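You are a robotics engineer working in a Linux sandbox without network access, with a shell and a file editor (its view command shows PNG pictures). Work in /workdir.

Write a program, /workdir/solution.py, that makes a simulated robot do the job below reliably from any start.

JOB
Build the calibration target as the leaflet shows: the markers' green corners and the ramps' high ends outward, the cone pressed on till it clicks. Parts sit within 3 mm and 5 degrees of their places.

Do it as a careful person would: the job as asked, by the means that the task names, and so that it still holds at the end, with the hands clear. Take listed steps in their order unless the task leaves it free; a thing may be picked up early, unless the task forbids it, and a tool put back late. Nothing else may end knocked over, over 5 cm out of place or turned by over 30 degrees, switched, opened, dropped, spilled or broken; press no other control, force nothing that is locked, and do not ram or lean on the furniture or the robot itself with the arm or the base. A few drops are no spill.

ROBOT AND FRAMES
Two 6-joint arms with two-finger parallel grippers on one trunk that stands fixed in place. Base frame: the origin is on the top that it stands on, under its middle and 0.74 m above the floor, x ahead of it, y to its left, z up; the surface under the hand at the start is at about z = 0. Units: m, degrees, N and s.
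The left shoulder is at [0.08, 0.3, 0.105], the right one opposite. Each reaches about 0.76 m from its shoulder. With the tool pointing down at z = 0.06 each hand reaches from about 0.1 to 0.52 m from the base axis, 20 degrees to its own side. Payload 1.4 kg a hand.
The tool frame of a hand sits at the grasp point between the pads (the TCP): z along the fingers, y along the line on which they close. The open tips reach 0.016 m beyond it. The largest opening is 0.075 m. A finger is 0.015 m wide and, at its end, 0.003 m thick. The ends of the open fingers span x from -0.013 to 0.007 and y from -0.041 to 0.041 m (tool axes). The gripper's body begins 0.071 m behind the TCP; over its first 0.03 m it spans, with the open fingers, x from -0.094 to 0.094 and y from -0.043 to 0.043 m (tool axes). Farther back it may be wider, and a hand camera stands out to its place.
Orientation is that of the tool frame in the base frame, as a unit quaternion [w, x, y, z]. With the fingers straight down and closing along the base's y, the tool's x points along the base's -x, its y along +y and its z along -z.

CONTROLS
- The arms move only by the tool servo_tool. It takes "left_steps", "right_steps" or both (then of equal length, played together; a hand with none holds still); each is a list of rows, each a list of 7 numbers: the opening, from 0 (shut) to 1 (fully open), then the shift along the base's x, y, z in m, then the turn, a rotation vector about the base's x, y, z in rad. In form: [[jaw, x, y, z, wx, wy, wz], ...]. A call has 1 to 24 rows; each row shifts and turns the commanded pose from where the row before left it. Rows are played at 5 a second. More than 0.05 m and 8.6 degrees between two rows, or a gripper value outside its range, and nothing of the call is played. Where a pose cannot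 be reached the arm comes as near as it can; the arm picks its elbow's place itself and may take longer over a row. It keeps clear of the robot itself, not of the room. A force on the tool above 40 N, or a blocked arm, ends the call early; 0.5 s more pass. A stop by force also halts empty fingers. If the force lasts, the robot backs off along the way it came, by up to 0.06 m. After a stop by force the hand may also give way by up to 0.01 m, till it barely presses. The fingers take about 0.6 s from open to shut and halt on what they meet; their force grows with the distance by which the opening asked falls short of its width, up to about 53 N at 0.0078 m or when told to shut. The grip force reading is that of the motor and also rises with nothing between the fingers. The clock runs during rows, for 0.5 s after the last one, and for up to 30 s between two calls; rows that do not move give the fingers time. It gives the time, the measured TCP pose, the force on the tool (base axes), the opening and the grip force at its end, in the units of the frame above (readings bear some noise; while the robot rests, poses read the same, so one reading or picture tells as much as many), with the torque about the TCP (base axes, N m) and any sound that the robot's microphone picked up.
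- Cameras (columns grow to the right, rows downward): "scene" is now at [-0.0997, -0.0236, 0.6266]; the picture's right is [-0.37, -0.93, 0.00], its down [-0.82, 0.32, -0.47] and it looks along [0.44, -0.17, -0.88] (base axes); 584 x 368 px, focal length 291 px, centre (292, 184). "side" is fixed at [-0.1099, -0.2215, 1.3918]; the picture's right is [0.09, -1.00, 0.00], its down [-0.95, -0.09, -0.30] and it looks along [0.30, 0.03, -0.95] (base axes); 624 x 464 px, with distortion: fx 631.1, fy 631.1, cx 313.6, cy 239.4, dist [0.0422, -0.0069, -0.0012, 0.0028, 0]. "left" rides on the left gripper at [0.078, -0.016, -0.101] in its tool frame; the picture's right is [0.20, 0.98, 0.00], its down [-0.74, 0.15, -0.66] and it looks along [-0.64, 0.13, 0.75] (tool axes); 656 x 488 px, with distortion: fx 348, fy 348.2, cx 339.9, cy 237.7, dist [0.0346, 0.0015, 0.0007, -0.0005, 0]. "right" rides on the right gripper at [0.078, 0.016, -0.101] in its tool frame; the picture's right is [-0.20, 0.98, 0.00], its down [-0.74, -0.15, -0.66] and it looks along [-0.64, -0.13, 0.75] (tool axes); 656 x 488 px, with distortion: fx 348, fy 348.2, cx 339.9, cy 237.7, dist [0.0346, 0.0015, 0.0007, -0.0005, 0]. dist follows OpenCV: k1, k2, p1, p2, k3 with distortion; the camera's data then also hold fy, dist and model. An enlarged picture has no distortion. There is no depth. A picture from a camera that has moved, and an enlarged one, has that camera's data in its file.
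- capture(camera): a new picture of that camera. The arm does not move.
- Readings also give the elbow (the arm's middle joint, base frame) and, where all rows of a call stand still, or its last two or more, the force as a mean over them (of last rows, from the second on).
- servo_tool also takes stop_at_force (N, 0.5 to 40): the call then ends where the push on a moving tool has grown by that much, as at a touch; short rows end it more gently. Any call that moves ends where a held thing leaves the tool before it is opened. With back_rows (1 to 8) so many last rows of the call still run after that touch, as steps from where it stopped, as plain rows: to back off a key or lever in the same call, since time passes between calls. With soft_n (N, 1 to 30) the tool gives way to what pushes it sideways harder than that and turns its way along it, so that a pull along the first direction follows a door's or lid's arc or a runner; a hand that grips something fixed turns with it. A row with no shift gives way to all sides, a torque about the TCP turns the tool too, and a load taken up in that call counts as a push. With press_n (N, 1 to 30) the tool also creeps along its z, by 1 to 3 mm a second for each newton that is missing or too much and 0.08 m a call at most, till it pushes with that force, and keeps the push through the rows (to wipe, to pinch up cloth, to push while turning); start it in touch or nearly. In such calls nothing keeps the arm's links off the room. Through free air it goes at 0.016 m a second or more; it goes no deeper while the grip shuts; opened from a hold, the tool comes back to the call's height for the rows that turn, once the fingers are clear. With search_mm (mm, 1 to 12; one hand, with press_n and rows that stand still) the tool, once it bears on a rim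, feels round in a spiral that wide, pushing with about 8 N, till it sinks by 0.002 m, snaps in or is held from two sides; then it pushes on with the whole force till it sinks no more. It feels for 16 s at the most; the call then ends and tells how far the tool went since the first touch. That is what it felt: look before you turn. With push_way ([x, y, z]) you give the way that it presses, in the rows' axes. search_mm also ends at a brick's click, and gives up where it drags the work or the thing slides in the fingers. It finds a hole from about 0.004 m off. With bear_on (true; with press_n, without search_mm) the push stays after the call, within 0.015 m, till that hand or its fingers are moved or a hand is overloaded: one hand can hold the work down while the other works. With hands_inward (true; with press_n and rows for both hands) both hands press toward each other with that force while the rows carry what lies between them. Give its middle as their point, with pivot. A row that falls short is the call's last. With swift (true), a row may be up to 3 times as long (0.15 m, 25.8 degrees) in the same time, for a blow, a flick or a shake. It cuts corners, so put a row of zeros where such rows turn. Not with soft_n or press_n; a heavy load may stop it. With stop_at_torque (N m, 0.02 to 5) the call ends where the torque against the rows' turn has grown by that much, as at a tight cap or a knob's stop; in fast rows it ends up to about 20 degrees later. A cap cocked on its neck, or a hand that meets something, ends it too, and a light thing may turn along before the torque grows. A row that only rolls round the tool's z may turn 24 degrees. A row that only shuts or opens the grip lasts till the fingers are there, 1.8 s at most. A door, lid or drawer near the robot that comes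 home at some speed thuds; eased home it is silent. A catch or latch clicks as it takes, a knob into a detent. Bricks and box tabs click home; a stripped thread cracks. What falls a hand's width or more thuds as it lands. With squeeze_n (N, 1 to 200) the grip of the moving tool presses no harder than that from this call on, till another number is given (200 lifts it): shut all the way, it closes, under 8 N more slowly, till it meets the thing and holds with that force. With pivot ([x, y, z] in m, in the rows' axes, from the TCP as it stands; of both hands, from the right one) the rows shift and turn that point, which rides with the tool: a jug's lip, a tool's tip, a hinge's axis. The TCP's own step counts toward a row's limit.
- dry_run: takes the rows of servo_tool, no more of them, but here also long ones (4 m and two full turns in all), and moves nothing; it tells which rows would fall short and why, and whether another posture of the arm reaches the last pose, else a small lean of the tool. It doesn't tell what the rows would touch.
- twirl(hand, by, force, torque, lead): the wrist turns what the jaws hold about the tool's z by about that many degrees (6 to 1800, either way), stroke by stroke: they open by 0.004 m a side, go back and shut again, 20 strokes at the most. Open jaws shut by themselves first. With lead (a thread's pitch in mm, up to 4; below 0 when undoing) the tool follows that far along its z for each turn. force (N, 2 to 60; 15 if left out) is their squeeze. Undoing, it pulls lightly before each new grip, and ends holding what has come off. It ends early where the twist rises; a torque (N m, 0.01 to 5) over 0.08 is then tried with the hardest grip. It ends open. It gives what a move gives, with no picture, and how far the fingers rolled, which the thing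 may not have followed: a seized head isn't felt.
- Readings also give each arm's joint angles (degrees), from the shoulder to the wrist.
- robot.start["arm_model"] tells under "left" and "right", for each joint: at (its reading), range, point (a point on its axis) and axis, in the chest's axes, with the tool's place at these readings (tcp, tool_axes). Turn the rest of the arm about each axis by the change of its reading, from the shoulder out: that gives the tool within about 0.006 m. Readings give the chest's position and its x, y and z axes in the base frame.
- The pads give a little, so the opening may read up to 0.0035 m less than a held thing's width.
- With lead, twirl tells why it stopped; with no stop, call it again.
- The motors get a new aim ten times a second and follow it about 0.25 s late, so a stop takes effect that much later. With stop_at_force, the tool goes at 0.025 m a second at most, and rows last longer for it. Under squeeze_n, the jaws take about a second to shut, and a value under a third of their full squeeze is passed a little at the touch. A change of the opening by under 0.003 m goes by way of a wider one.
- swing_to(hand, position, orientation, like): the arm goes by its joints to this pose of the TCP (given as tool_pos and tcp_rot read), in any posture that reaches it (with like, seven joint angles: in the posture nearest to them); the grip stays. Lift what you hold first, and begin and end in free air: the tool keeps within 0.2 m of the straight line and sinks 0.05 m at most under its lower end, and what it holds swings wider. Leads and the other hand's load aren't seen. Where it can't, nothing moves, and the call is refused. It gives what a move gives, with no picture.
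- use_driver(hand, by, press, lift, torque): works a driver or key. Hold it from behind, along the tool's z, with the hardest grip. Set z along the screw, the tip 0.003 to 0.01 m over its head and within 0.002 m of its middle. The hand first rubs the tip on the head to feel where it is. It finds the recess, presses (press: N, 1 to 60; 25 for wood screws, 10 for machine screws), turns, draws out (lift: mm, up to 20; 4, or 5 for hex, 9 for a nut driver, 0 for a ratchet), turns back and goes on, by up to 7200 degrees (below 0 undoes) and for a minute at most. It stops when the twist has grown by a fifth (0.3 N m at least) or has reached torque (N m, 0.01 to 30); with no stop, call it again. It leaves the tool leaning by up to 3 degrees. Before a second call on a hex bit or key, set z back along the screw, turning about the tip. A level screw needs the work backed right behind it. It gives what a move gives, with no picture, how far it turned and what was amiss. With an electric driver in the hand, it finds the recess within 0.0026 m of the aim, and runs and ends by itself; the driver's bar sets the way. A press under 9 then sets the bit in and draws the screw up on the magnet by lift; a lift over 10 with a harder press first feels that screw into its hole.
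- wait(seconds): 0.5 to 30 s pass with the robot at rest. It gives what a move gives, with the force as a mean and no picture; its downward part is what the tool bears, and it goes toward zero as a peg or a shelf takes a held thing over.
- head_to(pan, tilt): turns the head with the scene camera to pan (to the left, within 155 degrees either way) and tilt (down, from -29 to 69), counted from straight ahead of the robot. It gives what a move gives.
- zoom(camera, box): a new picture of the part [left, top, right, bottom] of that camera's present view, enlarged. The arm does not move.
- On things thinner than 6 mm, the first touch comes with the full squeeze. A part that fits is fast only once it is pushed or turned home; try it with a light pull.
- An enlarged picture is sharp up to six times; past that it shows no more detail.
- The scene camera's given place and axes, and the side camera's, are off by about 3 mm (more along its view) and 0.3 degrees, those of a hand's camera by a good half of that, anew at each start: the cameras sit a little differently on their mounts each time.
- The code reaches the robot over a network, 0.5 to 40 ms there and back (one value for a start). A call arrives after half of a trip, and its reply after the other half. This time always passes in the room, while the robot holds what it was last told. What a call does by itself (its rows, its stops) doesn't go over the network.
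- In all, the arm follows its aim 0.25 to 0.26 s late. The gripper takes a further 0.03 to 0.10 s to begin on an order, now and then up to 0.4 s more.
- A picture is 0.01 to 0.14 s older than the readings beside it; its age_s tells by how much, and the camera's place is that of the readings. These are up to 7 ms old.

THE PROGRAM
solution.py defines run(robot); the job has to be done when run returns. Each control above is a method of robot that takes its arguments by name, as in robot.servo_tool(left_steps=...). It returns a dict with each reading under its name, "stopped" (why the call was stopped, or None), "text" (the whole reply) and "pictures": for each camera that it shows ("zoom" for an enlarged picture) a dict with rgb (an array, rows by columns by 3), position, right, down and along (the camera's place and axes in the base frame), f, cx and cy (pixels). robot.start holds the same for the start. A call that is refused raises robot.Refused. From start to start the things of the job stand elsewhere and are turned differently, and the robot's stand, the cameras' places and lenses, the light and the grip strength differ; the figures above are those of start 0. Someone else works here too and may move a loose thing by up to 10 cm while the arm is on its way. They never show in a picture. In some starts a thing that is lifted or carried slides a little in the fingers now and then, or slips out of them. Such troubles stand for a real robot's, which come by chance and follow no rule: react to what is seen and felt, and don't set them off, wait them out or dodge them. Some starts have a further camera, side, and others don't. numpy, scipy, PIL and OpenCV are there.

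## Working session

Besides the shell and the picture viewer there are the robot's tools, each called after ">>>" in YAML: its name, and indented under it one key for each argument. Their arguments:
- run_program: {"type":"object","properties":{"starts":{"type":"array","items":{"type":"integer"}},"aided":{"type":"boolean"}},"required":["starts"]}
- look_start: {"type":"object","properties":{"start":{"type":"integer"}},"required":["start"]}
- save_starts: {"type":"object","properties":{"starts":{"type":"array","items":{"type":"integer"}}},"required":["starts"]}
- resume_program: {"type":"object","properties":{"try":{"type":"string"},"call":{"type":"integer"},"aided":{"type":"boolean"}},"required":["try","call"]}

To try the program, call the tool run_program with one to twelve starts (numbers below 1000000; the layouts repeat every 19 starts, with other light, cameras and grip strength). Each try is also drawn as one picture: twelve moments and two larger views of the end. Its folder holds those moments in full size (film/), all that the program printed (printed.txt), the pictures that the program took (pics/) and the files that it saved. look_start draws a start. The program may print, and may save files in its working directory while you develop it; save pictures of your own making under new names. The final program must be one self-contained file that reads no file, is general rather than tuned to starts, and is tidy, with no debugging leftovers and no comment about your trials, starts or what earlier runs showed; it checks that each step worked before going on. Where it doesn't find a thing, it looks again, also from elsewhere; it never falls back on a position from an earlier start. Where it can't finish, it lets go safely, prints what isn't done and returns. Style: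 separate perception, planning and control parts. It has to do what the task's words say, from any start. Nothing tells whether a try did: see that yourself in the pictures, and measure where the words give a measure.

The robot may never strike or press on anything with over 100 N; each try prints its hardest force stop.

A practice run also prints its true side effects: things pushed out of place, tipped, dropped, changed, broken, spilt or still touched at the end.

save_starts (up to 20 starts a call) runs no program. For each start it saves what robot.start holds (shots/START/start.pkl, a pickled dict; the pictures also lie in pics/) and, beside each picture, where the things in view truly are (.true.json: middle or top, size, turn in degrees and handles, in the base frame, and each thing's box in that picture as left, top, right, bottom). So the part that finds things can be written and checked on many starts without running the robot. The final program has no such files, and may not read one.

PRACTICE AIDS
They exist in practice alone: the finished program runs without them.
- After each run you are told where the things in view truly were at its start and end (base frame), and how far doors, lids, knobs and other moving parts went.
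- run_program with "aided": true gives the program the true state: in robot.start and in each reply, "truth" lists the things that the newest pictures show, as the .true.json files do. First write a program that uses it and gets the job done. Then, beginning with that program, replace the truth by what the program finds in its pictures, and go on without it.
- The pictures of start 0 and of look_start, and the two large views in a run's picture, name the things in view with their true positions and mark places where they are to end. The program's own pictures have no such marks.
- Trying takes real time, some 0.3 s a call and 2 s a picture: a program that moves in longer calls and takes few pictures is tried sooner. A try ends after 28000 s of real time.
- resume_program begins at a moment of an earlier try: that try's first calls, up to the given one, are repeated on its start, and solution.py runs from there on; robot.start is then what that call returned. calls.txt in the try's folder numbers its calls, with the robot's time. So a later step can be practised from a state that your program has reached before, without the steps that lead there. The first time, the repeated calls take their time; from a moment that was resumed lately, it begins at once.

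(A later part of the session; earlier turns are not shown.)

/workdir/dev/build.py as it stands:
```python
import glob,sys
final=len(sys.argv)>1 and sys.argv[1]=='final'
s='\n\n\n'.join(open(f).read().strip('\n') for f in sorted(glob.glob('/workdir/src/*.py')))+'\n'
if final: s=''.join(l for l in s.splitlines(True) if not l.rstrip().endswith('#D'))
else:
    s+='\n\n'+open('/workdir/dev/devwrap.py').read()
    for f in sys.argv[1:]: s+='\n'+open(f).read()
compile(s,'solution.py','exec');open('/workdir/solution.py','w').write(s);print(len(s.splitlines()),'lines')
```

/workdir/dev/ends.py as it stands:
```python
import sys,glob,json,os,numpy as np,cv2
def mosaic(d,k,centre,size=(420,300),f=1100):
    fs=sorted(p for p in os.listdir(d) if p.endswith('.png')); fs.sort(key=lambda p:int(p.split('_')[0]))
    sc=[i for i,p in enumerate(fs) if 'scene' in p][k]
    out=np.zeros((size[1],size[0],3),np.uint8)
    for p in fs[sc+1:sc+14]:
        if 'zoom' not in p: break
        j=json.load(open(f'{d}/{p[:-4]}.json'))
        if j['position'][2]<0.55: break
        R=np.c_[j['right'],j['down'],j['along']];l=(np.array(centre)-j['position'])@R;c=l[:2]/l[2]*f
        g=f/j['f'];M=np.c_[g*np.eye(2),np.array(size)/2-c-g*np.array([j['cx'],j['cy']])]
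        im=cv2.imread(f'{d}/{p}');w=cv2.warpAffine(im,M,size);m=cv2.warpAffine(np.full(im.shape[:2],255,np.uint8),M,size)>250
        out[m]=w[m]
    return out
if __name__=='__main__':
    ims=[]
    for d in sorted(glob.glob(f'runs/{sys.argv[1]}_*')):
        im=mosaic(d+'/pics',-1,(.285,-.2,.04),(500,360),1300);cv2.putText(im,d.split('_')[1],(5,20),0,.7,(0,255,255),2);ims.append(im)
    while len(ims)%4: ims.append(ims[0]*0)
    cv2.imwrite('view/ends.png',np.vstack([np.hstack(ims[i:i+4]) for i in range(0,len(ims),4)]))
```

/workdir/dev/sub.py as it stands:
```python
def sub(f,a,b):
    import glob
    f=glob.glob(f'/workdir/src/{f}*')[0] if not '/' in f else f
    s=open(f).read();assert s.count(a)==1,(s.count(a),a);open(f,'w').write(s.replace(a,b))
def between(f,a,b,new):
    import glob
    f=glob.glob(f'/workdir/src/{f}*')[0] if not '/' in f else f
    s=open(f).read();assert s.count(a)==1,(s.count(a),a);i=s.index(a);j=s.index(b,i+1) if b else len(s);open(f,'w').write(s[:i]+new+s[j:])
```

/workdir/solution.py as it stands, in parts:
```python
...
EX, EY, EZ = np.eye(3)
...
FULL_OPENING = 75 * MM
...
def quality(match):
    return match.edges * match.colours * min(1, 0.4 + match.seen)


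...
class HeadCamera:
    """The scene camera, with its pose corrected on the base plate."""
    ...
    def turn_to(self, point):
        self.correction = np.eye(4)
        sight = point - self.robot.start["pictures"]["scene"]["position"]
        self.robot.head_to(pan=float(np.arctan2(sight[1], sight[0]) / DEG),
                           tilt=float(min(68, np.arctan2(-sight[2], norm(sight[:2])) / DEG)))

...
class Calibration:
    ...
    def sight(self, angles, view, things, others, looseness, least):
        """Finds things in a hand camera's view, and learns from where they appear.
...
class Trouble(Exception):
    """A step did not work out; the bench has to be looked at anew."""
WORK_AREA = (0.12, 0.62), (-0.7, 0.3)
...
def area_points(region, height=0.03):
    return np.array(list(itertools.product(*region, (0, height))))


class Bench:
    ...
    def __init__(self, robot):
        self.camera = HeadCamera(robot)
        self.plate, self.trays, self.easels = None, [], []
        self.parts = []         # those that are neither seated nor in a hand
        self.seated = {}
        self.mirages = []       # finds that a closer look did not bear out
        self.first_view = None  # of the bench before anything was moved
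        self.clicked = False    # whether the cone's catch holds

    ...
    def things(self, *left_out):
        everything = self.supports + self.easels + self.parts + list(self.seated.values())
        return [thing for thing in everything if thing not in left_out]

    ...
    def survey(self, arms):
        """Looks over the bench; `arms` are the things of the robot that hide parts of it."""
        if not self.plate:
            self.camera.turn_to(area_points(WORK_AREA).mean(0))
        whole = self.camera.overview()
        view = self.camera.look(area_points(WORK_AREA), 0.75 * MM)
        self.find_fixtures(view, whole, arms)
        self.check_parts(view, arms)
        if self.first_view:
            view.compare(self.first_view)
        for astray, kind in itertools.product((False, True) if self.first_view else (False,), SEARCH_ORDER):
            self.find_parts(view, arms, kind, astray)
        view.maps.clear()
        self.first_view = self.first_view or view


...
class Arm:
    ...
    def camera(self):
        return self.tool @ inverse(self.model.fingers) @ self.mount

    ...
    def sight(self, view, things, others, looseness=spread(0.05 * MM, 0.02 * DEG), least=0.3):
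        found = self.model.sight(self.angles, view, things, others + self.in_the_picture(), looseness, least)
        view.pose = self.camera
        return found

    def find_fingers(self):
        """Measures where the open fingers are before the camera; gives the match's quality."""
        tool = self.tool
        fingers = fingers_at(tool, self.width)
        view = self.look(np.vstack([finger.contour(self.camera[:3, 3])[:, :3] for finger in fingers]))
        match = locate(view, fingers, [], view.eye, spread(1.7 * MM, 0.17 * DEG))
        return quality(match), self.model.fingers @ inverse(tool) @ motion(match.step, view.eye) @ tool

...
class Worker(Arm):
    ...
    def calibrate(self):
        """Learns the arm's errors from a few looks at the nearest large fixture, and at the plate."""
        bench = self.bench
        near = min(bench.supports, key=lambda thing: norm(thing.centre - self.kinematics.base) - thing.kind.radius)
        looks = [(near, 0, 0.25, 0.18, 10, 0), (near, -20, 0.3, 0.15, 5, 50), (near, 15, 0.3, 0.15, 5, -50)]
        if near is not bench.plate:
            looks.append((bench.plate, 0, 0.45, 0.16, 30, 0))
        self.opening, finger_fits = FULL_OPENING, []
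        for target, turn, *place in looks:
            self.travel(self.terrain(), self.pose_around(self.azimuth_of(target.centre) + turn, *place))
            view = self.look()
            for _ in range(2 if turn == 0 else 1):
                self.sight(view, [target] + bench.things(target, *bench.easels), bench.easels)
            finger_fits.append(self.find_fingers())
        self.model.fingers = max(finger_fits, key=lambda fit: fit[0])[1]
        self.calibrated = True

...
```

```bash
cd /workdir && sed -n 1,60p src/10_geometry.py; cat src/25_robot.py; grep -nE "#" solution.py | grep -v "=====" | cut -c1-170; grep -nE "open\(|truth|pickle|print\(|import " solution.py
```

```text
"""Builds the calibration target on its base plate, as the leaflet shows.

Perception matches the known shapes of the kit to the pictures: the head's camera finds the things,
and a hand's camera tells where that hand truly is and how a part lies in its fingers. Planning
picks the arm, the grasp and a free path, with stops on the way where one grasp does not do.
Control leads the soft joints by their friction, and checks each grasp and each seat by sight;
the cone counts as fitted once its click is heard.
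"""

import contextlib
import functools
import itertools
import re
from collections import Counter, namedtuple

import cv2
import numpy as np
from scipy.cluster.vq import kmeans2
from scipy.ndimage import minimum_filter1d
from scipy.spatial import ConvexHull
from scipy.spatial.transform import Rotation

MM = 1e-3
DEG = np.pi / 180
EX, EY, EZ = np.eye(3)


# ======================================================================================
# Geometry: poses are 4 x 4 matrices, small motions are [shift, rotation vector]
# ======================================================================================

def norm(v):
    return np.linalg.norm(v, axis=-1)


def unit(v):
    v = np.asarray(v, float)
    return v / np.maximum(norm(v), 1e-12)[..., None]


def rot(vector):
    """The rotation matrices of one or more rotation vectors."""
    return Rotation.from_rotvec(np.reshape(vector, (-1, 3))).as_matrix().reshape(np.shape(vector) + (3,))


def rotvec(matrix):
    return Rotation.from_matrix(matrix).as_rotvec()


def pose_of(position=(0, 0, 0), rotation=np.eye(3)):
    pose = np.zeros(np.broadcast_shapes(np.shape(position)[:-1], np.shape(rotation)[:-2]) + (4, 4))
    pose[..., :3, :3], pose[..., :3, 3], pose[..., 3, 3] = rotation, position, 1
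    return pose


def inverse(pose):
    return pose_of(-pose[:3, :3].T @ pose[:3, 3], pose[:3, :3].T)


def apply(pose, points):
# ======================================================================================
# The robot: shapes of its hands, and the kinematics of its arms
# ======================================================================================

JOINTS = [0, 1, 3, 4, 5, 6]         # the entries of a joint reading that are real joints
DOWN = np.diag([-1.0, 1, -1])       # the tool pointing down, with its camera to the rear
FULL_OPENING = 75 * MM
EMPTY = 5 * MM                      # fingers that are closer hold nothing
TIP = 15.5 * MM                     # how far the fingertips reach beyond the tool's origin


def make_finger(side):
    """A finger of the shut gripper in the tool frame, from its cross sections (mm)."""
    sections = [np.array([(front, inner, z), (front, outer, z), (back, outer, z), (back, inner, z)])
                * [MM, side * MM, MM] for z, front, back, inner, outer in (
                    (14.8, 6.2, -5.9, -0.17, 2.67), (-12.2, 6.4, -29, 0.54, 7.37),
                    (-42, 7.1, -60, 3.35, 19.24), (-50, 7.1, -74, 3.5, 24), (-60, 7.1, -94, 3.5, 24))]
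    solids = [Solid(np.vstack([a, b]), np.vstack([line(p, q, 1.5 * MM) for p, q in zip(a, b)]) if k < 2 else NO_EDGES)
              for k, (a, b) in enumerate(zip(sections, sections[1:]))]
    return Kind("finger", solids, loop(sections[0], 0.7 * MM))


FINGERS = {side: make_finger(side) for side in (1, -1)}
PALM = Kind("palm", [box(51, 43, -88, -62, x=-44)])
MAST = Thing(Kind("mast", [Turned(55, 0, 55, 600)]), np.eye(4))
SHOULDER = Kind("shoulder", [Turned(75, 0, 75, 400)])


def fingers_at(tool, opening):
    return [Thing(kind, tool @ pose_of(side * opening / 2 * EY)) for side, kind in FINGERS.items()]


class HandShape:
    """Points on the surface of a hand and its wrist, in the tool frame."""

    def __init__(self, camera):
        self.camera = camera
        x, y, z = camera / MM
        solids = PALM.solids + [box(17, 17, z - 25, z + 10, x + 7, y), box(40, 8, z - 30, z - 10, x - 40, y / 2)]
        wrist = capsule([-44 * MM, 0, -0.12], [-44 * MM, 0, -0.24], 48 * MM).skin(16 * MM)
        self.body = np.vstack([solid.skin(9 * MM) for solid in solids] + [wrist])[:, :3]
        self.fingers = {side: np.vstack([kind.corners] + [s.skin(7 * MM)[:, :3] for s in kind.solids])
                        for side, kind in FINGERS.items()}

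    def points(self, opening):
        return np.vstack([self.body] + [p + side * opening / 2 * EY for side, p in self.fingers.items()])


class Kinematics:
    """The nominal kinematics of an arm. Angles may be stacked (... x 6), as may poses."""

    SQUARE = np.array([0, 0, 90, 90, 90, 0]) * DEG      # upper arm upright, tool pointing down

    def __init__(self, model, chest):
        self.at = np.radians(model["at"])[JOINTS]
        self.limits = np.radians(model["range"])[JOINTS]
        self.points = np.array(model["point"])[JOINTS] + chest
        self.axes = unit(np.array(model["axis"])[JOINTS])
        self.tool = pose_of(np.add(model["tcp"], chest), rot(rotvec(np.transpose(model["tool_axes"]))))
        tool, points, axes = self.chain(self.SQUARE)
        self.base = points[0] * [1, 1, 0]
        self.signs = np.sign([axes[0, 2], axes[4, 0], axes[5, 2]])
        wrist = np.r_[points[5, :2], points[4, 2]]
        self.wrist = apply(inverse(tool), wrist)
        self.wrist_drop = points[3, 2] - wrist[2]
        # In the arm's plane a point is the complex number height + i * reach.
        self.shoulder, elbow, end = [p[2] + 1j * (p[0] - self.base[0]) for p in points[1:4]]
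        self.upper_arm, self.forearm = elbow - self.shoulder, end - elbow

    def chain(self, angles):
        """The tool's pose, and a point on each joint's axis with that axis."""
        pose = np.broadcast_to(np.eye(4), angles.shape[:-1] + (4, 4))
        turns = rot((angles - self.at)[..., None] * self.axes)
        points, axes = [], []
        for k, (point, axis) in enumerate(zip(self.points, self.axes)):
            points.append(pose[..., :3, :] @ np.r_[point, 1])
            axes.append(pose[..., :3, :3] @ axis)
            pose = pose @ pose_of(point - turns[..., k, :, :] @ point, turns[..., k, :, :])
        return pose @ self.tool, np.stack(points, -2), np.stack(axes, -2)

    def jacobian(self, angles):
        tool, points, axes = self.chain(angles)
        return np.c_[np.cross(axes, tool[:3, 3] - points), axes].T

    def solve(self, poses):
        """The elbow-up angles for tool poses; out of reach, those of the stretched arm."""
        wrist = poses[..., :3, :] @ np.r_[self.wrist, 1] - self.base
        azimuth = np.arctan2(wrist[..., 1], wrist[..., 0])
        hand = rot(-azimuth[..., None] * EZ) @ poses[..., :3, :3] @ DOWN
        pitch = np.arctan2(hand[..., 0, 2], hand[..., 2, 2])
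        sway = -np.arcsin(np.clip(hand[..., 1, 2], -1, 1))
        roll = np.arctan2(hand[..., 1, 0], hand[..., 1, 1])
        span = wrist[..., 2] + 1j * norm(wrist[..., :2]) + self.wrist_drop * np.exp(1j * pitch) - self.shoulder
        a, b = abs(self.upper_arm), abs(self.forearm)
        bend = np.arccos(np.clip((abs(span) ** 2 - a * a - b * b) / (2 * a * b), -1, 1))
        lean = np.angle(span / (a + b * np.exp(1j * bend)) / self.upper_arm)
        elbow = bend - np.angle(self.forearm / self.upper_arm)
        first, fifth, sixth = self.signs
        turns = [first * azimuth, lean, elbow, pitch - lean - elbow, fifth * sway, sixth * roll]
        return self.SQUARE + np.stack(turns, -1)

    def room(self, angles):
        """How far the angles are from the joints' limits and from a nearly stretched elbow."""
        bend = angles[..., 2] - self.SQUARE[2] + np.angle(self.forearm / self.upper_arm)
        limits = np.minimum(angles - self.limits[:, 0], self.limits[:, 1] - angles).min(-1)
        return np.minimum(limits, (bend - 20 * DEG) / 2)

    def body(self, angles):
        """The whole arm, generously, as a thing that hides and blocks."""
        tool, points, _ = self.chain(angles)
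        wrist = apply(tool, self.wrist)
        hand = np.vstack([rectangle(30, 60, 30 * EZ), rectangle(120, 75, -60 * EZ), rectangle(120, 65, -140 * EZ)])
        links = [capsule(a, b, 50 * MM) for a, b in zip([self.base, *points[1:4]], [*points[1:4], wrist])]
        return Thing(Kind("arm", links + [Solid(apply(tool, hand * MM))]), np.eye(4))
29:# Geometry: poses are 4 x 4 matrices, small motions are [shift, rotation vector]
241:# The kit: shapes of the things, and where the leaflet puts the parts
262:        self.symmetry = symmetry * DEG      # the turn that maps it onto itself; 0 if it is round
263:        self.heading = heading * DEG        # how far it may be turned away from the robot
265:        self.depth = depth * MM             # how far it slides into or onto its seat
266:        self.recess = recess * MM           # how deep under its surface some marks lie
321:        self.astray = astray        # it has left the place where it stood at first, and may lie anyhow
322:        self.leaning = leaning      # it need not rest level on the ground
323:        self.confirmed = False      # a hand's camera has seen it so
324:        self.sightings = []         # the last views of it, each with the other things that it shows
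378:        centre = np.array([row * PITCH, column * PITCH, PLATE_TOP - MM])    # under the hole's chamfer
427:        return "white" if z > 1 else "grey"     # the underside is in shadow
474:# The leaflet's steps in their order; within a step the order is free.
491:# The robot: shapes of its hands, and the kinematics of its arms
494:JOINTS = [0, 1, 3, 4, 5, 6]         # the entries of a joint reading that are real joints
495:DOWN = np.diag([-1.0, 1, -1])       # the tool pointing down, with its camera to the rear
497:EMPTY = 5 * MM                      # fingers that are closer hold nothing
498:TIP = 15.5 * MM                     # how far the fingertips reach beyond the tool's origin
541:    SQUARE = np.array([0, 0, 90, 90, 90, 0]) * DEG      # upper arm upright, tool pointing down
555:        # In the arm's plane a point is the complex number height + i * reach.
607:# Perception: the shapes' edges and colours are matched to the pictures
614:HIDDEN = 0.35                                   # with less of its outline in sight, a view says little of a thing
615:VIEW_ERROR = spread(2.5 * MM, 0.7 * DEG)        # of a camera's pose, far from the fixtures
617:# The outcome of a match: the motion found, its covariance, the share of the edges and of the
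618:# colours that the picture confirms, and the share of the outline that was in sight.
1060:# Perception: where the hands truly are, and what lies on the bench
1073:    SURPRISE = np.pad(spread(5 * MM, 0.6 * DEG), (LOCAL.start, 0))     # allowed for if a fixture fits badly
1078:        self.fingers = np.eye(4)        # the fingers against their nominal place before the camera
1145:FOUND = 0.45            # the least quality of a match that counts as a find
1146:SUSPECTED = 0.33        # of one that is worth a closer look
1147:CONFIRMED = 0.41        # and of a closer look that bears it out
1160:        self.parts = []         # those that are neither seated nor in a hand
1162:        self.mirages = []       # finds that a closer look did not bear out
1163:        self.first_view = None  # of the bench before anything was moved
1164:        self.clicked = False    # whether the cone's catch holds
1290:# Planning: grasps, and paths that keep clear of the things
1295:GAP = 6 * MM            # between an open finger and the part
1296:HOVER = 35 * MM         # how far above its goal a hand stops to look
1297:BERTH = 0.17            # how far a hand should stay from the other arm's base
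1298:REGRASP = 8             # the cost of putting a part down on its way
1299:AWKWARD = 14            # a plan that costs more is worth that
1300:DESPERATE = 65          # the cost of a grasp with no plan beyond it
1302:# How an arm takes a part: the tool's pose in the part's frame, how wide the fingers open, and the
1303:# least width at which they have to stop.
1522:# Control: moving soft joints precisely, and looking through a hand's camera
1525:BACKLASH = np.array([0.2, 0, 0, 0, 0.12, 0.05]) * DEG       # half of each joint's free play
1571:        self.angles = self.kinematics.at        # of the links, beyond the joints' free play
1572:        self.opening = FULL_OPENING             # as commanded
1573:        self.held = None                        # the part in the fingers, in the tool frame
1574:        self.balked = []                        # tool poses at which something went wrong
1603:    # ---- moving
1678:    # ---- looking
1730:# Control: taking parts and setting them in
1733:PARKING = {"left": (25, 0.26), "right": (-120, 0.32)}       # azimuth and distance from the arm's base
1734:WAITING = {"left": (0, 0.26), "right": (-85, 0.28)}         # the same with a load, which stays over the table
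1736:CLICK_FORCE = 33        # the hardest push on the cone, in N
1803:    # ---- looking
1857:    # ---- taking
1894:    # ---- setting down
1990:# The job: the leaflet's steps in their order, with a new look at the bench after each setback
1993:PATIENCE = 36           # things to try for one seat
1994:REPEATS = 6             # how often the same setback may come up there
1999:        self.setbacks = (Trouble, robot.Refused, ValueError)     # the last from a fit with nothing to go on
2003:        self.landings = 0       # tries to set down the part that is held
10:import contextlib
11:import functools
12:import itertools
13:import re
14:from collections import Counter, namedtuple
16:import cv2
17:import numpy as np
18:from scipy.cluster.vq import kmeans2
19:from scipy.ndimage import minimum_filter1d
20:from scipy.spatial import ConvexHull
21:from scipy.spatial.transform import Rotation
1197:    def reopen(self, seat, pose):
1212:            self.reopen(seat, self.pose_in(seat))
1237:                self.reopen(seat, found.pose)
2129:                    print("The target is built.")
2133:                print("Setback:", setback)
2145:        print("Not done:", "; ".join(seat.name for seat in self.bench.open_seats()))
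```

```bash
cd /workdir && python3 - <<'E'
import sys; sys.path.insert(0,'dev')
from sub import *
sub('55','''        self.opening, finger_fits = FULL_OPENING, []
''','''        self.opening, finds, finger_fits = FULL_OPENING, [], []
''')
sub('55','''                self.sight(view, [target] + bench.things(target, *bench.easels), bench.easels)
            finger_fits.append(self.find_fingers())
''','''                finds.append(self.sight(view, [target] + bench.things(target, *bench.easels), bench.easels))
            finger_fits.append(self.find_fingers())
        if not any(finds):
            raise Trouble(f"the {self.side} hand does not see the {near.kind.name}")
''')
sub('37','''        self.camera = HeadCamera(robot)
''','''        self.camera = HeadCamera(robot)
        self.aims = itertools.cycle(area_points(WORK_AREA).mean(0) + np.outer((0, 0.12, -0.12), EY))
''')
sub('37','self.camera.turn_to(area_points(WORK_AREA).mean(0))','self.camera.turn_to(next(self.aims))')
sub('50','''"""Measures where the open fingers are before the camera; gives the match's quality."""''','''"""Measures where the open fingers are before the camera; gives the match's quality and their offset."""''')
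E
python3 dev/build.py final && python3 dev/unused.py; awk 'length>120' solution.py; rm -rf src_020; cp -r src src_020; cp solution.py dev/final_020.py; md5sum solution.py; python3 -c "
print([(s,s%19) for s in (1000,1001,1002,1003,1004,1005,1006,1007,1008,1009,1010,1011)])"
```

```text
2152 lines
local unused contour eye
b14d7c125f16a7423890a879dc27c4d8  solution.py
[(1000, 12), (1001, 13), (1002, 14), (1003, 15), (1004, 16), (1005, 17), (1006, 18), (1007, 0), (1008, 1), (1009, 2), (1010, 3), (1011, 4)]
```

>>> run_program:
  starts: [1000,1001,1002,1003,1004,1005,1006,1007,1008,1009,1010,1011]

```text
start 1000: the program ran to its end; ended at 623 s after 522 calls; force stops 0; side effects: none; picture: runs/020_start1000/film.png
truly, at the start (base frame, m): medium ball post middle [0.282, 0.143, 0.044], turned -90.0 degrees; short ball post middle [0.222, 0.027, 0.034], turned -90.0 degrees; short ball post middle [0.222, 0.143, 0.034], turned -90.0 degrees; tall ball post middle [0.282, 0.027, 0.054], turned -90.0 degrees; medium ball post middle [0.222, 0.085, 0.044], turned -90.0 degrees; tall ball post middle [0.282, 0.085, 0.054], turned -90.0 degrees; corner marker middle [0.226, -0.425, 0.02], turned -90.0 degrees; corner marker middle [0.226, -0.495, 0.02], turned 0.0 degrees; corner marker middle [0.298, -0.425, 0.02], turned 0.0 degrees; corner marker middle [0.298, -0.565, 0.02], turned 180.0 degrees; ramp block middle [0.226, -0.565, 0.029], turned -90.0 degrees; ramp block middle [0.298, -0.495, 0.029], turned 0.0 degrees; steel spindle middle [0.365, 0.015, 0.038], turned -90.0 degrees; large step disc middle [0.397, -0.548, 0.006], turned -55.0 degrees; medium step disc middle [0.462, 0.086, 0.006], turned -81.0 degrees; small step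 disc middle [0.392, -0.433, 0.006], turned -114.0 degrees
truly, at the end (base frame, m): medium ball post middle [0.227, -0.142, 0.052], turned -135.0 degrees; short ball post middle [0.227, -0.258, 0.042], turned -120.0 degrees; short ball post middle [0.227, -0.2, 0.042], turned -166.0 degrees; tall ball post middle [0.343, -0.142, 0.062], turned -120.0 degrees; medium ball post middle [0.343, -0.2, 0.052], turned -90.0 degrees; tall ball post middle [0.343, -0.258, 0.062], turned -151.0 degrees; corner marker middle [0.227, -0.084, 0.028], turned -90.0 degrees; corner marker middle [0.343, -0.084, 0.028], turned 180.0 degrees; corner marker middle [0.343, -0.316, 0.028], turned 90.0 degrees; corner marker middle [0.227, -0.316, 0.028], turned 0.0 degrees; ramp block middle [0.285, -0.084, 0.037], turned -91.0 degrees; ramp block middle [0.285, -0.316, 0.037], turned 89.0 degrees; steel spindle middle [0.285, -0.2, 0.046], turned -120.0 degrees; large step disc middle [0.285, -0.2, 0.036], turned -11.0 degrees; medium step disc middle [0.285, -0.2, 0.048], turned -111.0 degrees; small step disc middle [0.285, -0.2, 0.06], turned -145.0 degrees
The target is built.

start 1001: the program ran to its end; ended at 634 s after 524 calls; force stops 0; side effects: none; picture: runs/020_start1001/film.png
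truly, at the start (base frame, m): medium ball post middle [0.282, 0.143, 0.044], turned -90.0 degrees; short ball post middle [0.222, 0.027, 0.034], turned -90.0 degrees; short ball post middle [0.222, 0.143, 0.034], turned -90.0 degrees; tall ball post middle [0.282, 0.027, 0.054], turned -90.0 degrees; medium ball post middle [0.222, 0.085, 0.044], turned -90.0 degrees; tall ball post middle [0.282, 0.085, 0.054], turned -90.0 degrees; corner marker middle [0.226, -0.425, 0.02], turned -90.0 degrees; corner marker middle [0.226, -0.495, 0.02], turned 0.0 degrees; corner marker middle [0.298, -0.425, 0.02], turned 0.0 degrees; corner marker middle [0.298, -0.565, 0.02], turned 180.0 degrees; ramp block middle [0.226, -0.565, 0.029], turned -90.0 degrees; ramp block middle [0.298, -0.495, 0.029], turned 0.0 degrees; steel spindle middle [0.365, 0.015, 0.038], turned -90.0 degrees; large step disc middle [0.409, -0.51, 0.006], turned -106.0 degrees; medium step disc middle [0.358, 0.099, 0.006], turned -73.0 degrees; small step disc middle [0.374, -0.433, 0.006], turned -93.0 degrees
truly, at the end (base frame, m): medium ball post middle [0.227, -0.142, 0.052], turned -120.0 degrees; short ball post middle [0.227, -0.2, 0.042], turned -150.0 degrees; short ball post middle [0.227, -0.258, 0.042], turned 60.0 degrees; tall ball post middle [0.343, -0.258, 0.062], turned -150.0 degrees; medium ball post middle [0.343, -0.2, 0.052], turned 179.0 degrees; tall ball post middle [0.343, -0.142, 0.062], turned -120.0 degrees; corner marker middle [0.227, -0.316, 0.028], turned 0.0 degrees; corner marker middle [0.343, -0.084, 0.028], turned 180.0 degrees; corner marker middle [0.343, -0.316, 0.028], turned 90.0 degrees; corner marker middle [0.227, -0.084, 0.028], turned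 -90.0 degrees; ramp block middle [0.285, -0.084, 0.037], turned -91.0 degrees; ramp block middle [0.285, -0.316, 0.037], turned 90.0 degrees; steel spindle middle [0.285, -0.2, 0.046], turned -105.0 degrees; large step disc middle [0.285, -0.2, 0.036], turned -46.0 degrees; medium step disc middle [0.285, -0.2, 0.048], turned -133.0 degrees; small step disc middle [0.285, -0.2, 0.06], turned -17.0 degrees
The target is built.

start 1002: the program ran to its end; ended at 735 s after 580 calls; force stops 0; side effects: none; picture: runs/020_start1002/film.png
truly, at the start (base frame, m): medium ball post middle [0.282, 0.143, 0.044], turned -90.0 degrees; short ball post middle [0.222, 0.027, 0.034], turned -90.0 degrees; short ball post middle [0.222, 0.143, 0.034], turned -90.0 degrees; tall ball post middle [0.282, 0.027, 0.054], turned -90.0 degrees; medium ball post middle [0.222, 0.085, 0.044], turned -90.0 degrees; tall ball post middle [0.282, 0.085, 0.054], turned -90.0 degrees; corner marker middle [0.226, -0.425, 0.02], turned -90.0 degrees; corner marker middle [0.226, -0.495, 0.02], turned 0.0 degrees; corner marker middle [0.298, -0.425, 0.02], turned 0.0 degrees; corner marker middle [0.298, -0.565, 0.02], turned 180.0 degrees; ramp block middle [0.226, -0.565, 0.029], turned -90.0 degrees; ramp block middle [0.298, -0.495, 0.029], turned 0.0 degrees; steel spindle middle [0.365, 0.015, 0.038], turned -90.0 degrees; large step disc middle [0.415, -0.532, 0.006], turned -102.0 degrees; medium step disc middle [0.485, 0.078, 0.006], turned -66.0 degrees; small step disc middle [0.446, -0.437, 0.006], turned -124.0 degrees
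truly, at the end (base frame, m): medium ball post middle [0.227, -0.142, 0.052], turned -135.0 degrees; short ball post middle [0.227, -0.258, 0.042], turned -121.0 degrees; short ball post middle [0.227, -0.2, 0.042], turned -165.0 degrees; tall ball post middle [0.343, -0.142, 0.062], turned -120.0 degrees; medium ball post middle [0.343, -0.2, 0.052], turned -106.0 degrees; tall ball post middle [0.343, -0.258, 0.062], turned -135.0 degrees; corner marker middle [0.227, -0.084, 0.028], turned -90.0 degrees; corner marker middle [0.343, -0.084, 0.028], turned 180.0 degrees; corner marker middle [0.343, -0.316, 0.028], turned 90.0 degrees; corner marker middle [0.227, -0.316, 0.028], turned 0.0 degrees; ramp block middle [0.285, -0.084, 0.037], turned -91.0 degrees; ramp block middle [0.285, -0.316, 0.037], turned 89.0 degrees; steel spindle middle [0.285, -0.2, 0.046], turned -106.0 degrees; large step disc middle [0.285, -0.2, 0.036], turned -58.0 degrees; medium step disc middle [0.285, -0.2, 0.048], turned -86.0 degrees; small step disc middle [0.285, -0.2, 0.06], turned -94.0 degrees
Setback: the left arm stopped short: stopped in row 7 (left hand): the held thing left the tool; the commanded pose is now the measured one
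Setback: the ramp block has slipped out of the fingers
Setback: the right arm stopped short: stopped in row 2 (right hand): the held thing left the tool; the commanded pose is now the measured one
The target is built.

start 1003: the program ran to its end; ended at 616 s after 516 calls; force stops 0; side effects: none; picture: runs/020_start1003/film.png
truly, at the start (base frame, m): medium ball post middle [0.282, 0.143, 0.044], turned -90.0 degrees; short ball post middle [0.222, 0.027, 0.034], turned -90.0 degrees; short ball post middle [0.222, 0.143, 0.034], turned -90.0 degrees; tall ball post middle [0.282, 0.027, 0.054], turned -90.0 degrees; medium ball post middle [0.222, 0.085, 0.044], turned -90.0 degrees; tall ball post middle [0.282, 0.085, 0.054], turned -90.0 degrees; corner marker middle [0.226, -0.425, 0.02], turned -90.0 degrees; corner marker middle [0.226, -0.495, 0.02], turned 0.0 degrees; corner marker middle [0.298, -0.425, 0.02], turned 0.0 degrees; corner marker middle [0.298, -0.565, 0.02], turned 180.0 degrees; ramp block middle [0.226, -0.565, 0.029], turned -90.0 degrees; ramp block middle [0.298, -0.495, 0.029], turned 0.0 degrees; steel spindle middle [0.365, 0.015, 0.038], turned -90.0 degrees; large step disc middle [0.413, -0.543, 0.006], turned -101.0 degrees; medium step disc middle [0.397, 0.085, 0.006], turned -101.0 degrees; small step disc middle [0.412, -0.394, 0.006], turned -114.0 degrees
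truly, at the end (base frame, m): medium ball post middle [0.227, -0.142, 0.052], turned -135.0 degrees; short ball post middle [0.227, -0.258, 0.042], turned -89.0 degrees; short ball post middle [0.227, -0.2, 0.042], turned -165.0 degrees; tall ball post middle [0.343, -0.258, 0.062], turned -165.0 degrees; medium ball post middle [0.343, -0.2, 0.052], turned 179.0 degrees; tall ball post middle [0.343, -0.142, 0.062], turned -120.0 degrees; corner marker middle [0.227, -0.316, 0.028], turned -1.0 degrees; corner marker middle [0.343, -0.084, 0.028], turned -180.0 degrees; corner marker middle [0.343, -0.316, 0.028], turned 90.0 degrees; corner marker middle [0.227, -0.084, 0.028], turned -90.0 degrees; ramp block middle [0.285, -0.084, 0.037], turned -90.0 degrees; ramp block middle [0.285, -0.316, 0.037], turned 90.0 degrees; steel spindle middle [0.285, -0.2, 0.046], turned -104.0 degrees; large step disc middle [0.285, -0.2, 0.036], turned -39.0 degrees; medium step disc middle [0.285, -0.2, 0.048], turned -130.0 degrees; small step disc middle [0.285, -0.2, 0.06], turned -21.0 degrees
The target is built.

start 1004: the program ran to its end; ended at 631 s after 523 calls; force stops 0; side effects: none; picture: runs/020_start1004/film.png
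truly, at the start (base frame, m): medium ball post middle [0.282, 0.143, 0.044], turned -90.0 degrees; short ball post middle [0.222, 0.027, 0.034], turned -90.0 degrees; short ball post middle [0.222, 0.143, 0.034], turned -90.0 degrees; tall ball post middle [0.282, 0.027, 0.054], turned -90.0 degrees; medium ball post middle [0.222, 0.085, 0.044], turned -90.0 degrees; tall ball post middle [0.282, 0.085, 0.054], turned -90.0 degrees; corner marker middle [0.226, -0.425, 0.02], turned -90.0 degrees; corner marker middle [0.226, -0.495, 0.02], turned 0.0 degrees; corner marker middle [0.298, -0.425, 0.02], turned 0.0 degrees; corner marker middle [0.298, -0.565, 0.02], turned 180.0 degrees; ramp block middle [0.226, -0.565, 0.029], turned -90.0 degrees; ramp block middle [0.298, -0.495, 0.029], turned 0.0 degrees; steel spindle middle [0.365, 0.015, 0.038], turned -90.0 degrees; large step disc middle [0.405, -0.527, 0.006], turned -101.0 degrees; medium step disc middle [0.466, 0.049, 0.006], turned -89.0 degrees; small step disc middle [0.392, -0.389, 0.006], turned -112.0 degrees
truly, at the end (base frame, m): medium ball post middle [0.227, -0.142, 0.052], turned -120.0 degrees; short ball post middle [0.227, -0.258, 0.042], turned -90.0 degrees; short ball post middle [0.227, -0.2, 0.042], turned -165.0 degrees; tall ball post middle [0.343, -0.258, 0.062], turned -166.0 degrees; medium ball post middle [0.343, -0.2, 0.052], turned -105.0 degrees; tall ball post middle [0.343, -0.142, 0.062], turned -120.0 degrees; corner marker middle [0.343, -0.316, 0.028], turned 90.0 degrees; corner marker middle [0.343, -0.084, 0.028], turned 180.0 degrees; corner marker middle [0.227, -0.316, 0.028], turned 0.0 degrees; corner marker middle [0.227, -0.084, 0.028], turned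 -90.0 degrees; ramp block middle [0.285, -0.084, 0.037], turned -91.0 degrees; ramp block middle [0.285, -0.316, 0.037], turned 90.0 degrees; steel spindle middle [0.285, -0.2, 0.046], turned -120.0 degrees; large step disc middle [0.285, -0.2, 0.036], turned -41.0 degrees; medium step disc middle [0.285, -0.2, 0.048], turned -104.0 degrees; small step disc middle [0.285, -0.2, 0.06], turned -53.0 degrees
The target is built.

start 1005: the program ran to its end; ended at 685 s after 575 calls; force stops 0; side effects: none; picture: runs/020_start1005/film.png
truly, at the start (base frame, m): medium ball post middle [0.282, 0.143, 0.044], turned -90.0 degrees; short ball post middle [0.222, 0.027, 0.034], turned -90.0 degrees; short ball post middle [0.222, 0.143, 0.034], turned -90.0 degrees; tall ball post middle [0.282, 0.027, 0.054], turned -90.0 degrees; medium ball post middle [0.222, 0.085, 0.044], turned -90.0 degrees; tall ball post middle [0.282, 0.085, 0.054], turned -90.0 degrees; corner marker middle [0.226, -0.425, 0.02], turned -90.0 degrees; corner marker middle [0.226, -0.495, 0.02], turned 0.0 degrees; corner marker middle [0.298, -0.425, 0.02], turned 0.0 degrees; corner marker middle [0.298, -0.565, 0.02], turned 180.0 degrees; ramp block middle [0.226, -0.565, 0.029], turned -90.0 degrees; ramp block middle [0.298, -0.495, 0.029], turned 0.0 degrees; steel spindle middle [0.365, 0.015, 0.038], turned -90.0 degrees; large step disc middle [0.378, -0.535, 0.006], turned -82.0 degrees; medium step disc middle [0.354, 0.093, 0.006], turned -86.0 degrees; small step disc middle [0.405, -0.43, 0.006], turned -96.0 degrees
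truly, at the end (base frame, m): medium ball post middle [0.227, -0.142, 0.052], turned -120.0 degrees; short ball post middle [0.227, -0.258, 0.042], turned -90.0 degrees; short ball post middle [0.227, -0.2, 0.042], turned -88.0 degrees; tall ball post middle [0.343, -0.258, 0.062], turned -165.0 degrees; medium ball post middle [0.343, -0.2, 0.052], turned -105.0 degrees; tall ball post middle [0.343, -0.142, 0.062], turned -120.0 degrees; corner marker middle [0.227, -0.084, 0.028], turned -90.0 degrees; corner marker middle [0.343, -0.084, 0.028], turned 180.0 degrees; corner marker middle [0.343, -0.316, 0.028], turned 90.0 degrees; corner marker middle [0.227, -0.316, 0.028], turned 0.0 degrees; ramp block middle [0.285, -0.084, 0.037], turned -91.0 degrees; ramp block middle [0.285, -0.316, 0.037], turned 89.0 degrees; steel spindle middle [0.285, -0.2, 0.046], turned -105.0 degrees; large step disc middle [0.285, -0.2, 0.036], turned -37.0 degrees; medium step disc middle [0.285, -0.2, 0.048], turned 4.0 degrees; small step disc middle [0.285, -0.2, 0.06], turned -35.0 degrees
Setback: the fingers do not get round the yellow ball post
The target is built.

start 1006: the program ran to its end; ended at 638 s after 503 calls; force stops 0; side effects: none; picture: runs/020_start1006/film.png
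truly, at the start (base frame, m): medium ball post middle [0.282, 0.143, 0.044], turned -90.0 degrees; short ball post middle [0.222, 0.027, 0.034], turned -90.0 degrees; short ball post middle [0.222, 0.143, 0.034], turned -90.0 degrees; tall ball post middle [0.282, 0.027, 0.054], turned -90.0 degrees; medium ball post middle [0.222, 0.085, 0.044], turned -90.0 degrees; tall ball post middle [0.282, 0.085, 0.054], turned -90.0 degrees; corner marker middle [0.226, -0.425, 0.02], turned -90.0 degrees; corner marker middle [0.226, -0.495, 0.02], turned 0.0 degrees; corner marker middle [0.298, -0.425, 0.02], turned 0.0 degrees; corner marker middle [0.298, -0.565, 0.02], turned 180.0 degrees; ramp block middle [0.226, -0.565, 0.029], turned -90.0 degrees; ramp block middle [0.298, -0.495, 0.029], turned 0.0 degrees; steel spindle middle [0.365, 0.015, 0.038], turned -90.0 degrees; large step disc middle [0.381, -0.509, 0.006], turned -85.0 degrees; medium step disc middle [0.406, 0.1, 0.006], turned -123.0 degrees; small step disc middle [0.371, -0.374, 0.006], turned -130.0 degrees
truly, at the end (base frame, m): medium ball post middle [0.227, -0.142, 0.052], turned -120.0 degrees; short ball post middle [0.227, -0.258, 0.042], turned -91.0 degrees; short ball post middle [0.227, -0.2, 0.042], turned -164.0 degrees; tall ball post middle [0.343, -0.258, 0.062], turned -165.0 degrees; medium ball post middle [0.343, -0.2, 0.052], turned -105.0 degrees; tall ball post middle [0.343, -0.142, 0.062], turned -120.0 degrees; corner marker middle [0.227, -0.084, 0.028], turned -89.0 degrees; corner marker middle [0.343, -0.084, 0.028], turned 180.0 degrees; corner marker middle [0.343, -0.316, 0.028], turned 90.0 degrees; corner marker middle [0.227, -0.316, 0.028], turned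 -1.0 degrees; ramp block middle [0.285, -0.084, 0.037], turned -90.0 degrees; ramp block middle [0.285, -0.316, 0.037], turned 90.0 degrees; steel spindle middle [0.285, -0.2, 0.046], turned -121.0 degrees; large step disc middle [0.285, -0.2, 0.036], turned -70.0 degrees; medium step disc middle [0.285, -0.2, 0.048], turned -169.0 degrees; small step disc middle [0.285, -0.2, 0.06], turned -42.0 degrees
The target is built.

start 1007: the program ran to its end; ended at 663 s after 548 calls; force stops 0; side effects: none; picture: runs/020_start1007/film.png
truly, at the start (base frame, m): medium ball post middle [0.282, 0.143, 0.044], turned -90.0 degrees; short ball post middle [0.222, 0.027, 0.034], turned -90.0 degrees; short ball post middle [0.222, 0.143, 0.034], turned -90.0 degrees; tall ball post middle [0.282, 0.027, 0.054], turned -90.0 degrees; medium ball post middle [0.222, 0.085, 0.044], turned -90.0 degrees; tall ball post middle [0.282, 0.085, 0.054], turned -90.0 degrees; corner marker middle [0.226, -0.425, 0.02], turned -90.0 degrees; corner marker middle [0.226, -0.495, 0.02], turned 0.0 degrees; corner marker middle [0.298, -0.425, 0.02], turned 0.0 degrees; corner marker middle [0.298, -0.565, 0.02], turned 180.0 degrees; ramp block middle [0.226, -0.565, 0.029], turned -90.0 degrees; ramp block middle [0.298, -0.495, 0.029], turned 0.0 degrees; steel spindle middle [0.365, 0.015, 0.038], turned -90.0 degrees; large step disc middle [0.475, -0.472, 0.006], turned -115.0 degrees; medium step disc middle [0.396, 0.099, 0.006], turned -107.0 degrees; small step disc middle [0.398, -0.431, 0.006], turned -107.0 degrees
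truly, at the end (base frame, m): medium ball post middle [0.227, -0.142, 0.052], turned -135.0 degrees; short ball post middle [0.227, -0.2, 0.042], turned -150.0 degrees; short ball post middle [0.227, -0.258, 0.042], turned 30.0 degrees; tall ball post middle [0.343, -0.142, 0.062], turned -120.0 degrees; medium ball post middle [0.343, -0.2, 0.052], turned -89.0 degrees; tall ball post middle [0.343, -0.258, 0.062], turned -150.0 degrees; corner marker middle [0.227, -0.084, 0.028], turned -90.0 degrees; corner marker middle [0.343, -0.084, 0.028], turned 180.0 degrees; corner marker middle [0.343, -0.316, 0.028], turned 90.0 degrees; corner marker middle [0.227, -0.316, 0.028], turned 0.0 degrees; ramp block middle [0.285, -0.084, 0.037], turned -91.0 degrees; ramp block middle [0.285, -0.316, 0.037], turned 90.0 degrees; steel spindle middle [0.285, -0.2, 0.046], turned -121.0 degrees; large step disc middle [0.285, -0.2, 0.036], turned -69.0 degrees; medium step disc middle [0.285, -0.2, 0.048], turned -167.0 degrees; small step disc middle [0.285, -0.2, 0.06], turned -32.0 degrees
The target is built.

start 1008: the program ran to its end; ended at 665 s after 548 calls; force stops 0; side effects: none; picture: runs/020_start1008/film.png
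truly, at the start (base frame, m): medium ball post middle [0.282, 0.143, 0.044], turned -90.0 degrees; short ball post middle [0.222, 0.027, 0.034], turned -90.0 degrees; short ball post middle [0.222, 0.143, 0.034], turned -90.0 degrees; tall ball post middle [0.282, 0.027, 0.054], turned -90.0 degrees; medium ball post middle [0.222, 0.085, 0.044], turned -90.0 degrees; tall ball post middle [0.282, 0.085, 0.054], turned -90.0 degrees; corner marker middle [0.226, -0.425, 0.02], turned -90.0 degrees; corner marker middle [0.226, -0.495, 0.02], turned 0.0 degrees; corner marker middle [0.298, -0.425, 0.02], turned 0.0 degrees; corner marker middle [0.298, -0.565, 0.02], turned 180.0 degrees; ramp block middle [0.226, -0.565, 0.029], turned -90.0 degrees; ramp block middle [0.298, -0.495, 0.029], turned 0.0 degrees; steel spindle middle [0.365, 0.015, 0.038], turned -90.0 degrees; large step disc middle [0.402, -0.494, 0.006], turned -90.0 degrees; medium step disc middle [0.425, 0.109, 0.006], turned -115.0 degrees; small step disc middle [0.389, -0.338, 0.006], turned -53.0 degrees
truly, at the end (base frame, m): medium ball post middle [0.227, -0.142, 0.052], turned -135.0 degrees; short ball post middle [0.227, -0.2, 0.042], turned -16.0 degrees; short ball post middle [0.227, -0.258, 0.042], turned 45.0 degrees; tall ball post middle [0.343, -0.258, 0.062], turned -150.0 degrees; medium ball post middle [0.343, -0.2, 0.052], turned -179.0 degrees; tall ball post middle [0.343, -0.142, 0.062], turned -120.0 degrees; corner marker middle [0.227, -0.084, 0.028], turned -89.0 degrees; corner marker middle [0.343, -0.084, 0.028], turned -180.0 degrees; corner marker middle [0.343, -0.316, 0.028], turned 90.0 degrees; corner marker middle [0.227, -0.316, 0.028], turned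 0.0 degrees; ramp block middle [0.285, -0.084, 0.037], turned -91.0 degrees; ramp block middle [0.285, -0.316, 0.037], turned 90.0 degrees; steel spindle middle [0.285, -0.2, 0.046], turned -106.0 degrees; large step disc middle [0.285, -0.201, 0.036], turned -30.0 degrees; medium step disc middle [0.285, -0.2, 0.048], turned -145.0 degrees; small step disc middle [0.285, -0.2, 0.06], turned -38.0 degrees
The target is built.

start 1009: the program ran to its end; ended at 636 s after 571 calls; force stops 0; side effects: none; picture: runs/020_start1009/film.png
truly, at the start (base frame, m): medium ball post middle [0.282, 0.143, 0.044], turned -90.0 degrees; short ball post middle [0.222, 0.027, 0.034], turned -90.0 degrees; short ball post middle [0.222, 0.143, 0.034], turned -90.0 degrees; tall ball post middle [0.282, 0.027, 0.054], turned -90.0 degrees; medium ball post middle [0.222, 0.085, 0.044], turned -90.0 degrees; tall ball post middle [0.282, 0.085, 0.054], turned -90.0 degrees; corner marker middle [0.226, -0.425, 0.02], turned -90.0 degrees; corner marker middle [0.226, -0.495, 0.02], turned 0.0 degrees; corner marker middle [0.298, -0.425, 0.02], turned 0.0 degrees; corner marker middle [0.298, -0.565, 0.02], turned 180.0 degrees; ramp block middle [0.226, -0.565, 0.029], turned -90.0 degrees; ramp block middle [0.298, -0.495, 0.029], turned 0.0 degrees; steel spindle middle [0.365, 0.015, 0.038], turned -90.0 degrees; large step disc middle [0.406, -0.539, 0.006], turned -76.0 degrees; medium step disc middle [0.476, 0.06, 0.006], turned -73.0 degrees; small step disc middle [0.395, -0.381, 0.006], turned -124.0 degrees
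truly, at the end (base frame, m): medium ball post middle [0.227, -0.142, 0.052], turned -135.0 degrees; short ball post middle [0.227, -0.258, 0.042], turned -118.0 degrees; short ball post middle [0.227, -0.2, 0.042], turned -165.0 degrees; tall ball post middle [0.343, -0.142, 0.062], turned -120.0 degrees; medium ball post middle [0.343, -0.2, 0.052], turned -90.0 degrees; tall ball post middle [0.343, -0.258, 0.062], turned -134.0 degrees; corner marker middle [0.227, -0.084, 0.028], turned -90.0 degrees; corner marker middle [0.343, -0.316, 0.028], turned 90.0 degrees; corner marker middle [0.343, -0.084, 0.028], turned 180.0 degrees; corner marker middle [0.227, -0.316, 0.028], turned 0.0 degrees; ramp block middle [0.285, -0.084, 0.037], turned -90.0 degrees; ramp block middle [0.285, -0.316, 0.037], turned 91.0 degrees; steel spindle middle [0.285, -0.2, 0.046], turned -118.0 degrees; large step disc middle [0.285, -0.2, 0.036], turned -32.0 degrees; medium step disc middle [0.285, -0.2, 0.048], turned -102.0 degrees; small step disc middle [0.285, -0.2, 0.06], turned -63.0 degrees
The target is built.

start 1010: the program ran to its end; ended at 762 s after 606 calls; force stops 0; side effects: none; picture: runs/020_start1010/film.png
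truly, at the start (base frame, m): medium ball post middle [0.282, 0.143, 0.044], turned -90.0 degrees; short ball post middle [0.222, 0.027, 0.034], turned -90.0 degrees; short ball post middle [0.222, 0.143, 0.034], turned -90.0 degrees; tall ball post middle [0.282, 0.027, 0.054], turned -90.0 degrees; medium ball post middle [0.222, 0.085, 0.044], turned -90.0 degrees; tall ball post middle [0.282, 0.085, 0.054], turned -90.0 degrees; corner marker middle [0.226, -0.425, 0.02], turned -90.0 degrees; corner marker middle [0.226, -0.495, 0.02], turned 0.0 degrees; corner marker middle [0.298, -0.425, 0.02], turned 0.0 degrees; corner marker middle [0.298, -0.565, 0.02], turned 180.0 degrees; ramp block middle [0.226, -0.565, 0.029], turned -90.0 degrees; ramp block middle [0.298, -0.495, 0.029], turned 0.0 degrees; steel spindle middle [0.365, 0.015, 0.038], turned -90.0 degrees; large step disc middle [0.419, -0.531, 0.006], turned -81.0 degrees; medium step disc middle [0.425, 0.115, 0.006], turned -101.0 degrees; small step disc middle [0.445, -0.436, 0.006], turned -103.0 degrees
truly, at the end (base frame, m): medium ball post middle [0.227, -0.142, 0.052], turned -135.0 degrees; short ball post middle [0.227, -0.258, 0.042], turned -90.0 degrees; short ball post middle [0.227, -0.2, 0.042], turned -165.0 degrees; tall ball post middle [0.343, -0.258, 0.062], turned -150.0 degrees; medium ball post middle [0.343, -0.2, 0.052], turned 180.0 degrees; tall ball post middle [0.343, -0.142, 0.062], turned -120.0 degrees; corner marker middle [0.227, -0.084, 0.028], turned -90.0 degrees; corner marker middle [0.343, -0.084, 0.028], turned -179.0 degrees; corner marker middle [0.343, -0.316, 0.028], turned 91.0 degrees; corner marker middle [0.227, -0.316, 0.028], turned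 0.0 degrees; ramp block middle [0.285, -0.084, 0.037], turned -91.0 degrees; ramp block middle [0.285, -0.316, 0.037], turned 90.0 degrees; steel spindle middle [0.285, -0.2, 0.046], turned -105.0 degrees; large step disc middle [0.285, -0.2, 0.036], turned -23.0 degrees; medium step disc middle [0.285, -0.199, 0.048], turned -131.0 degrees; small step disc middle [0.285, -0.2, 0.06], turned -26.0 degrees
Setback: the right arm stopped short: stopped in row 4 (right hand): the held thing left the tool; the commanded pose is now the measured one
Setback: the ramp block has slipped out of the fingers
Setback: the right arm stopped short: stopped in row 2 (right hand): the held thing left the tool; the commanded pose is now the measured one
The target is built.

start 1011: the program ran to its end; ended at 663 s after 559 calls; force stops 0; side effects: none; picture: runs/020_start1011/film.png
truly, at the start (base frame, m): medium ball post middle [0.282, 0.143, 0.044], turned -90.0 degrees; short ball post middle [0.222, 0.027, 0.034], turned -90.0 degrees; short ball post middle [0.222, 0.143, 0.034], turned -90.0 degrees; tall ball post middle [0.282, 0.027, 0.054], turned -90.0 degrees; medium ball post middle [0.222, 0.085, 0.044], turned -90.0 degrees; tall ball post middle [0.282, 0.085, 0.054], turned -90.0 degrees; corner marker middle [0.226, -0.425, 0.02], turned -90.0 degrees; corner marker middle [0.226, -0.495, 0.02], turned 0.0 degrees; corner marker middle [0.298, -0.425, 0.02], turned 0.0 degrees; corner marker middle [0.298, -0.565, 0.02], turned 180.0 degrees; ramp block middle [0.226, -0.565, 0.029], turned -90.0 degrees; ramp block middle [0.298, -0.495, 0.029], turned 0.0 degrees; steel spindle middle [0.365, 0.015, 0.038], turned -90.0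 degrees; large step disc middle [0.446, -0.512, 0.006], turned -104.0 degrees; medium step disc middle [0.382, 0.077, 0.006], turned -106.0 degrees; small step disc middle [0.383, -0.375, 0.006], turned -124.0 degrees
truly, at the end (base frame, m): medium ball post middle [0.227, -0.142, 0.052], turned -135.0 degrees; short ball post middle [0.227, -0.258, 0.042], turned 165.0 degrees; short ball post middle [0.227, -0.2, 0.042], turned -164.0 degrees; tall ball post middle [0.343, -0.258, 0.062], turned -150.0 degrees; medium ball post middle [0.343, -0.2, 0.052], turned -105.0 degrees; tall ball post middle [0.343, -0.142, 0.062], turned -120.0 degrees; corner marker middle [0.227, -0.084, 0.028], turned -90.0 degrees; corner marker middle [0.343, -0.084, 0.028], turned -180.0 degrees; corner marker middle [0.343, -0.316, 0.028], turned 90.0 degrees; corner marker middle [0.227, -0.316, 0.028], turned 0.0 degrees; ramp block middle [0.285, -0.084, 0.037], turned -91.0 degrees; ramp block middle [0.285, -0.316, 0.037], turned 90.0 degrees; steel spindle middle [0.285, -0.2, 0.046], turned -104.0 degrees; large step disc middle [0.285, -0.2, 0.036], turned -44.0 degrees; medium step disc middle [0.285, -0.2, 0.048], turned -151.0 degrees; small step disc middle [0.285, -0.2, 0.06], turned 27.0 degrees
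The target is built.
```

```bash
cd /workdir; rm -f view/*; python3 dev/ends.py 020; cat > dev/setbacks.py <<'E'
import sys,os,cv2,numpy as np
sys.path.insert(0,'/workdir/dev')
from ends import mosaic
rows=[]
for s in sys.argv[2:]:
    d=f'/workdir/runs/{sys.argv[1]}_start{s}/pics'
    fs=sorted((p for p in os.listdir(d) if p.endswith('.png')),key=lambda p:int(p.split('_')[0]))
    sc=[i for i,p in enumerate(fs) if 'scene' in p];print(s,[fs[i] for i in sc])
    for k in range(2,len(sc)-1):
        ims=[cv2.resize(cv2.imread(f'{d}/{p}'),(440,328)) for p in fs[sc[k]-2:sc[k]]]+[mosaic(d,k,(.3,-.2,.02),(800,328),700)]
        r=np.hstack(ims);cv2.putText(r,f'{s} {fs[sc[k]]}',(5,20),0,.7,(0,255,255),2);rows.append(r)
cv2.imwrite('/workdir/view/set.png',np.vstack(rows))
E
python3 dev/setbacks.py 020 1002 1005 1010
```

```text
1002 ['000_scene.png', '008_scene.png', '129_scene.png', '564_scene.png', '614_scene.png']
1005 ['000_scene.png', '009_scene.png', '344_scene.png', '610_scene.png']
1010 ['000_scene.png', '009_scene.png', '079_scene.png', '591_scene.png', '641_scene.png']
```

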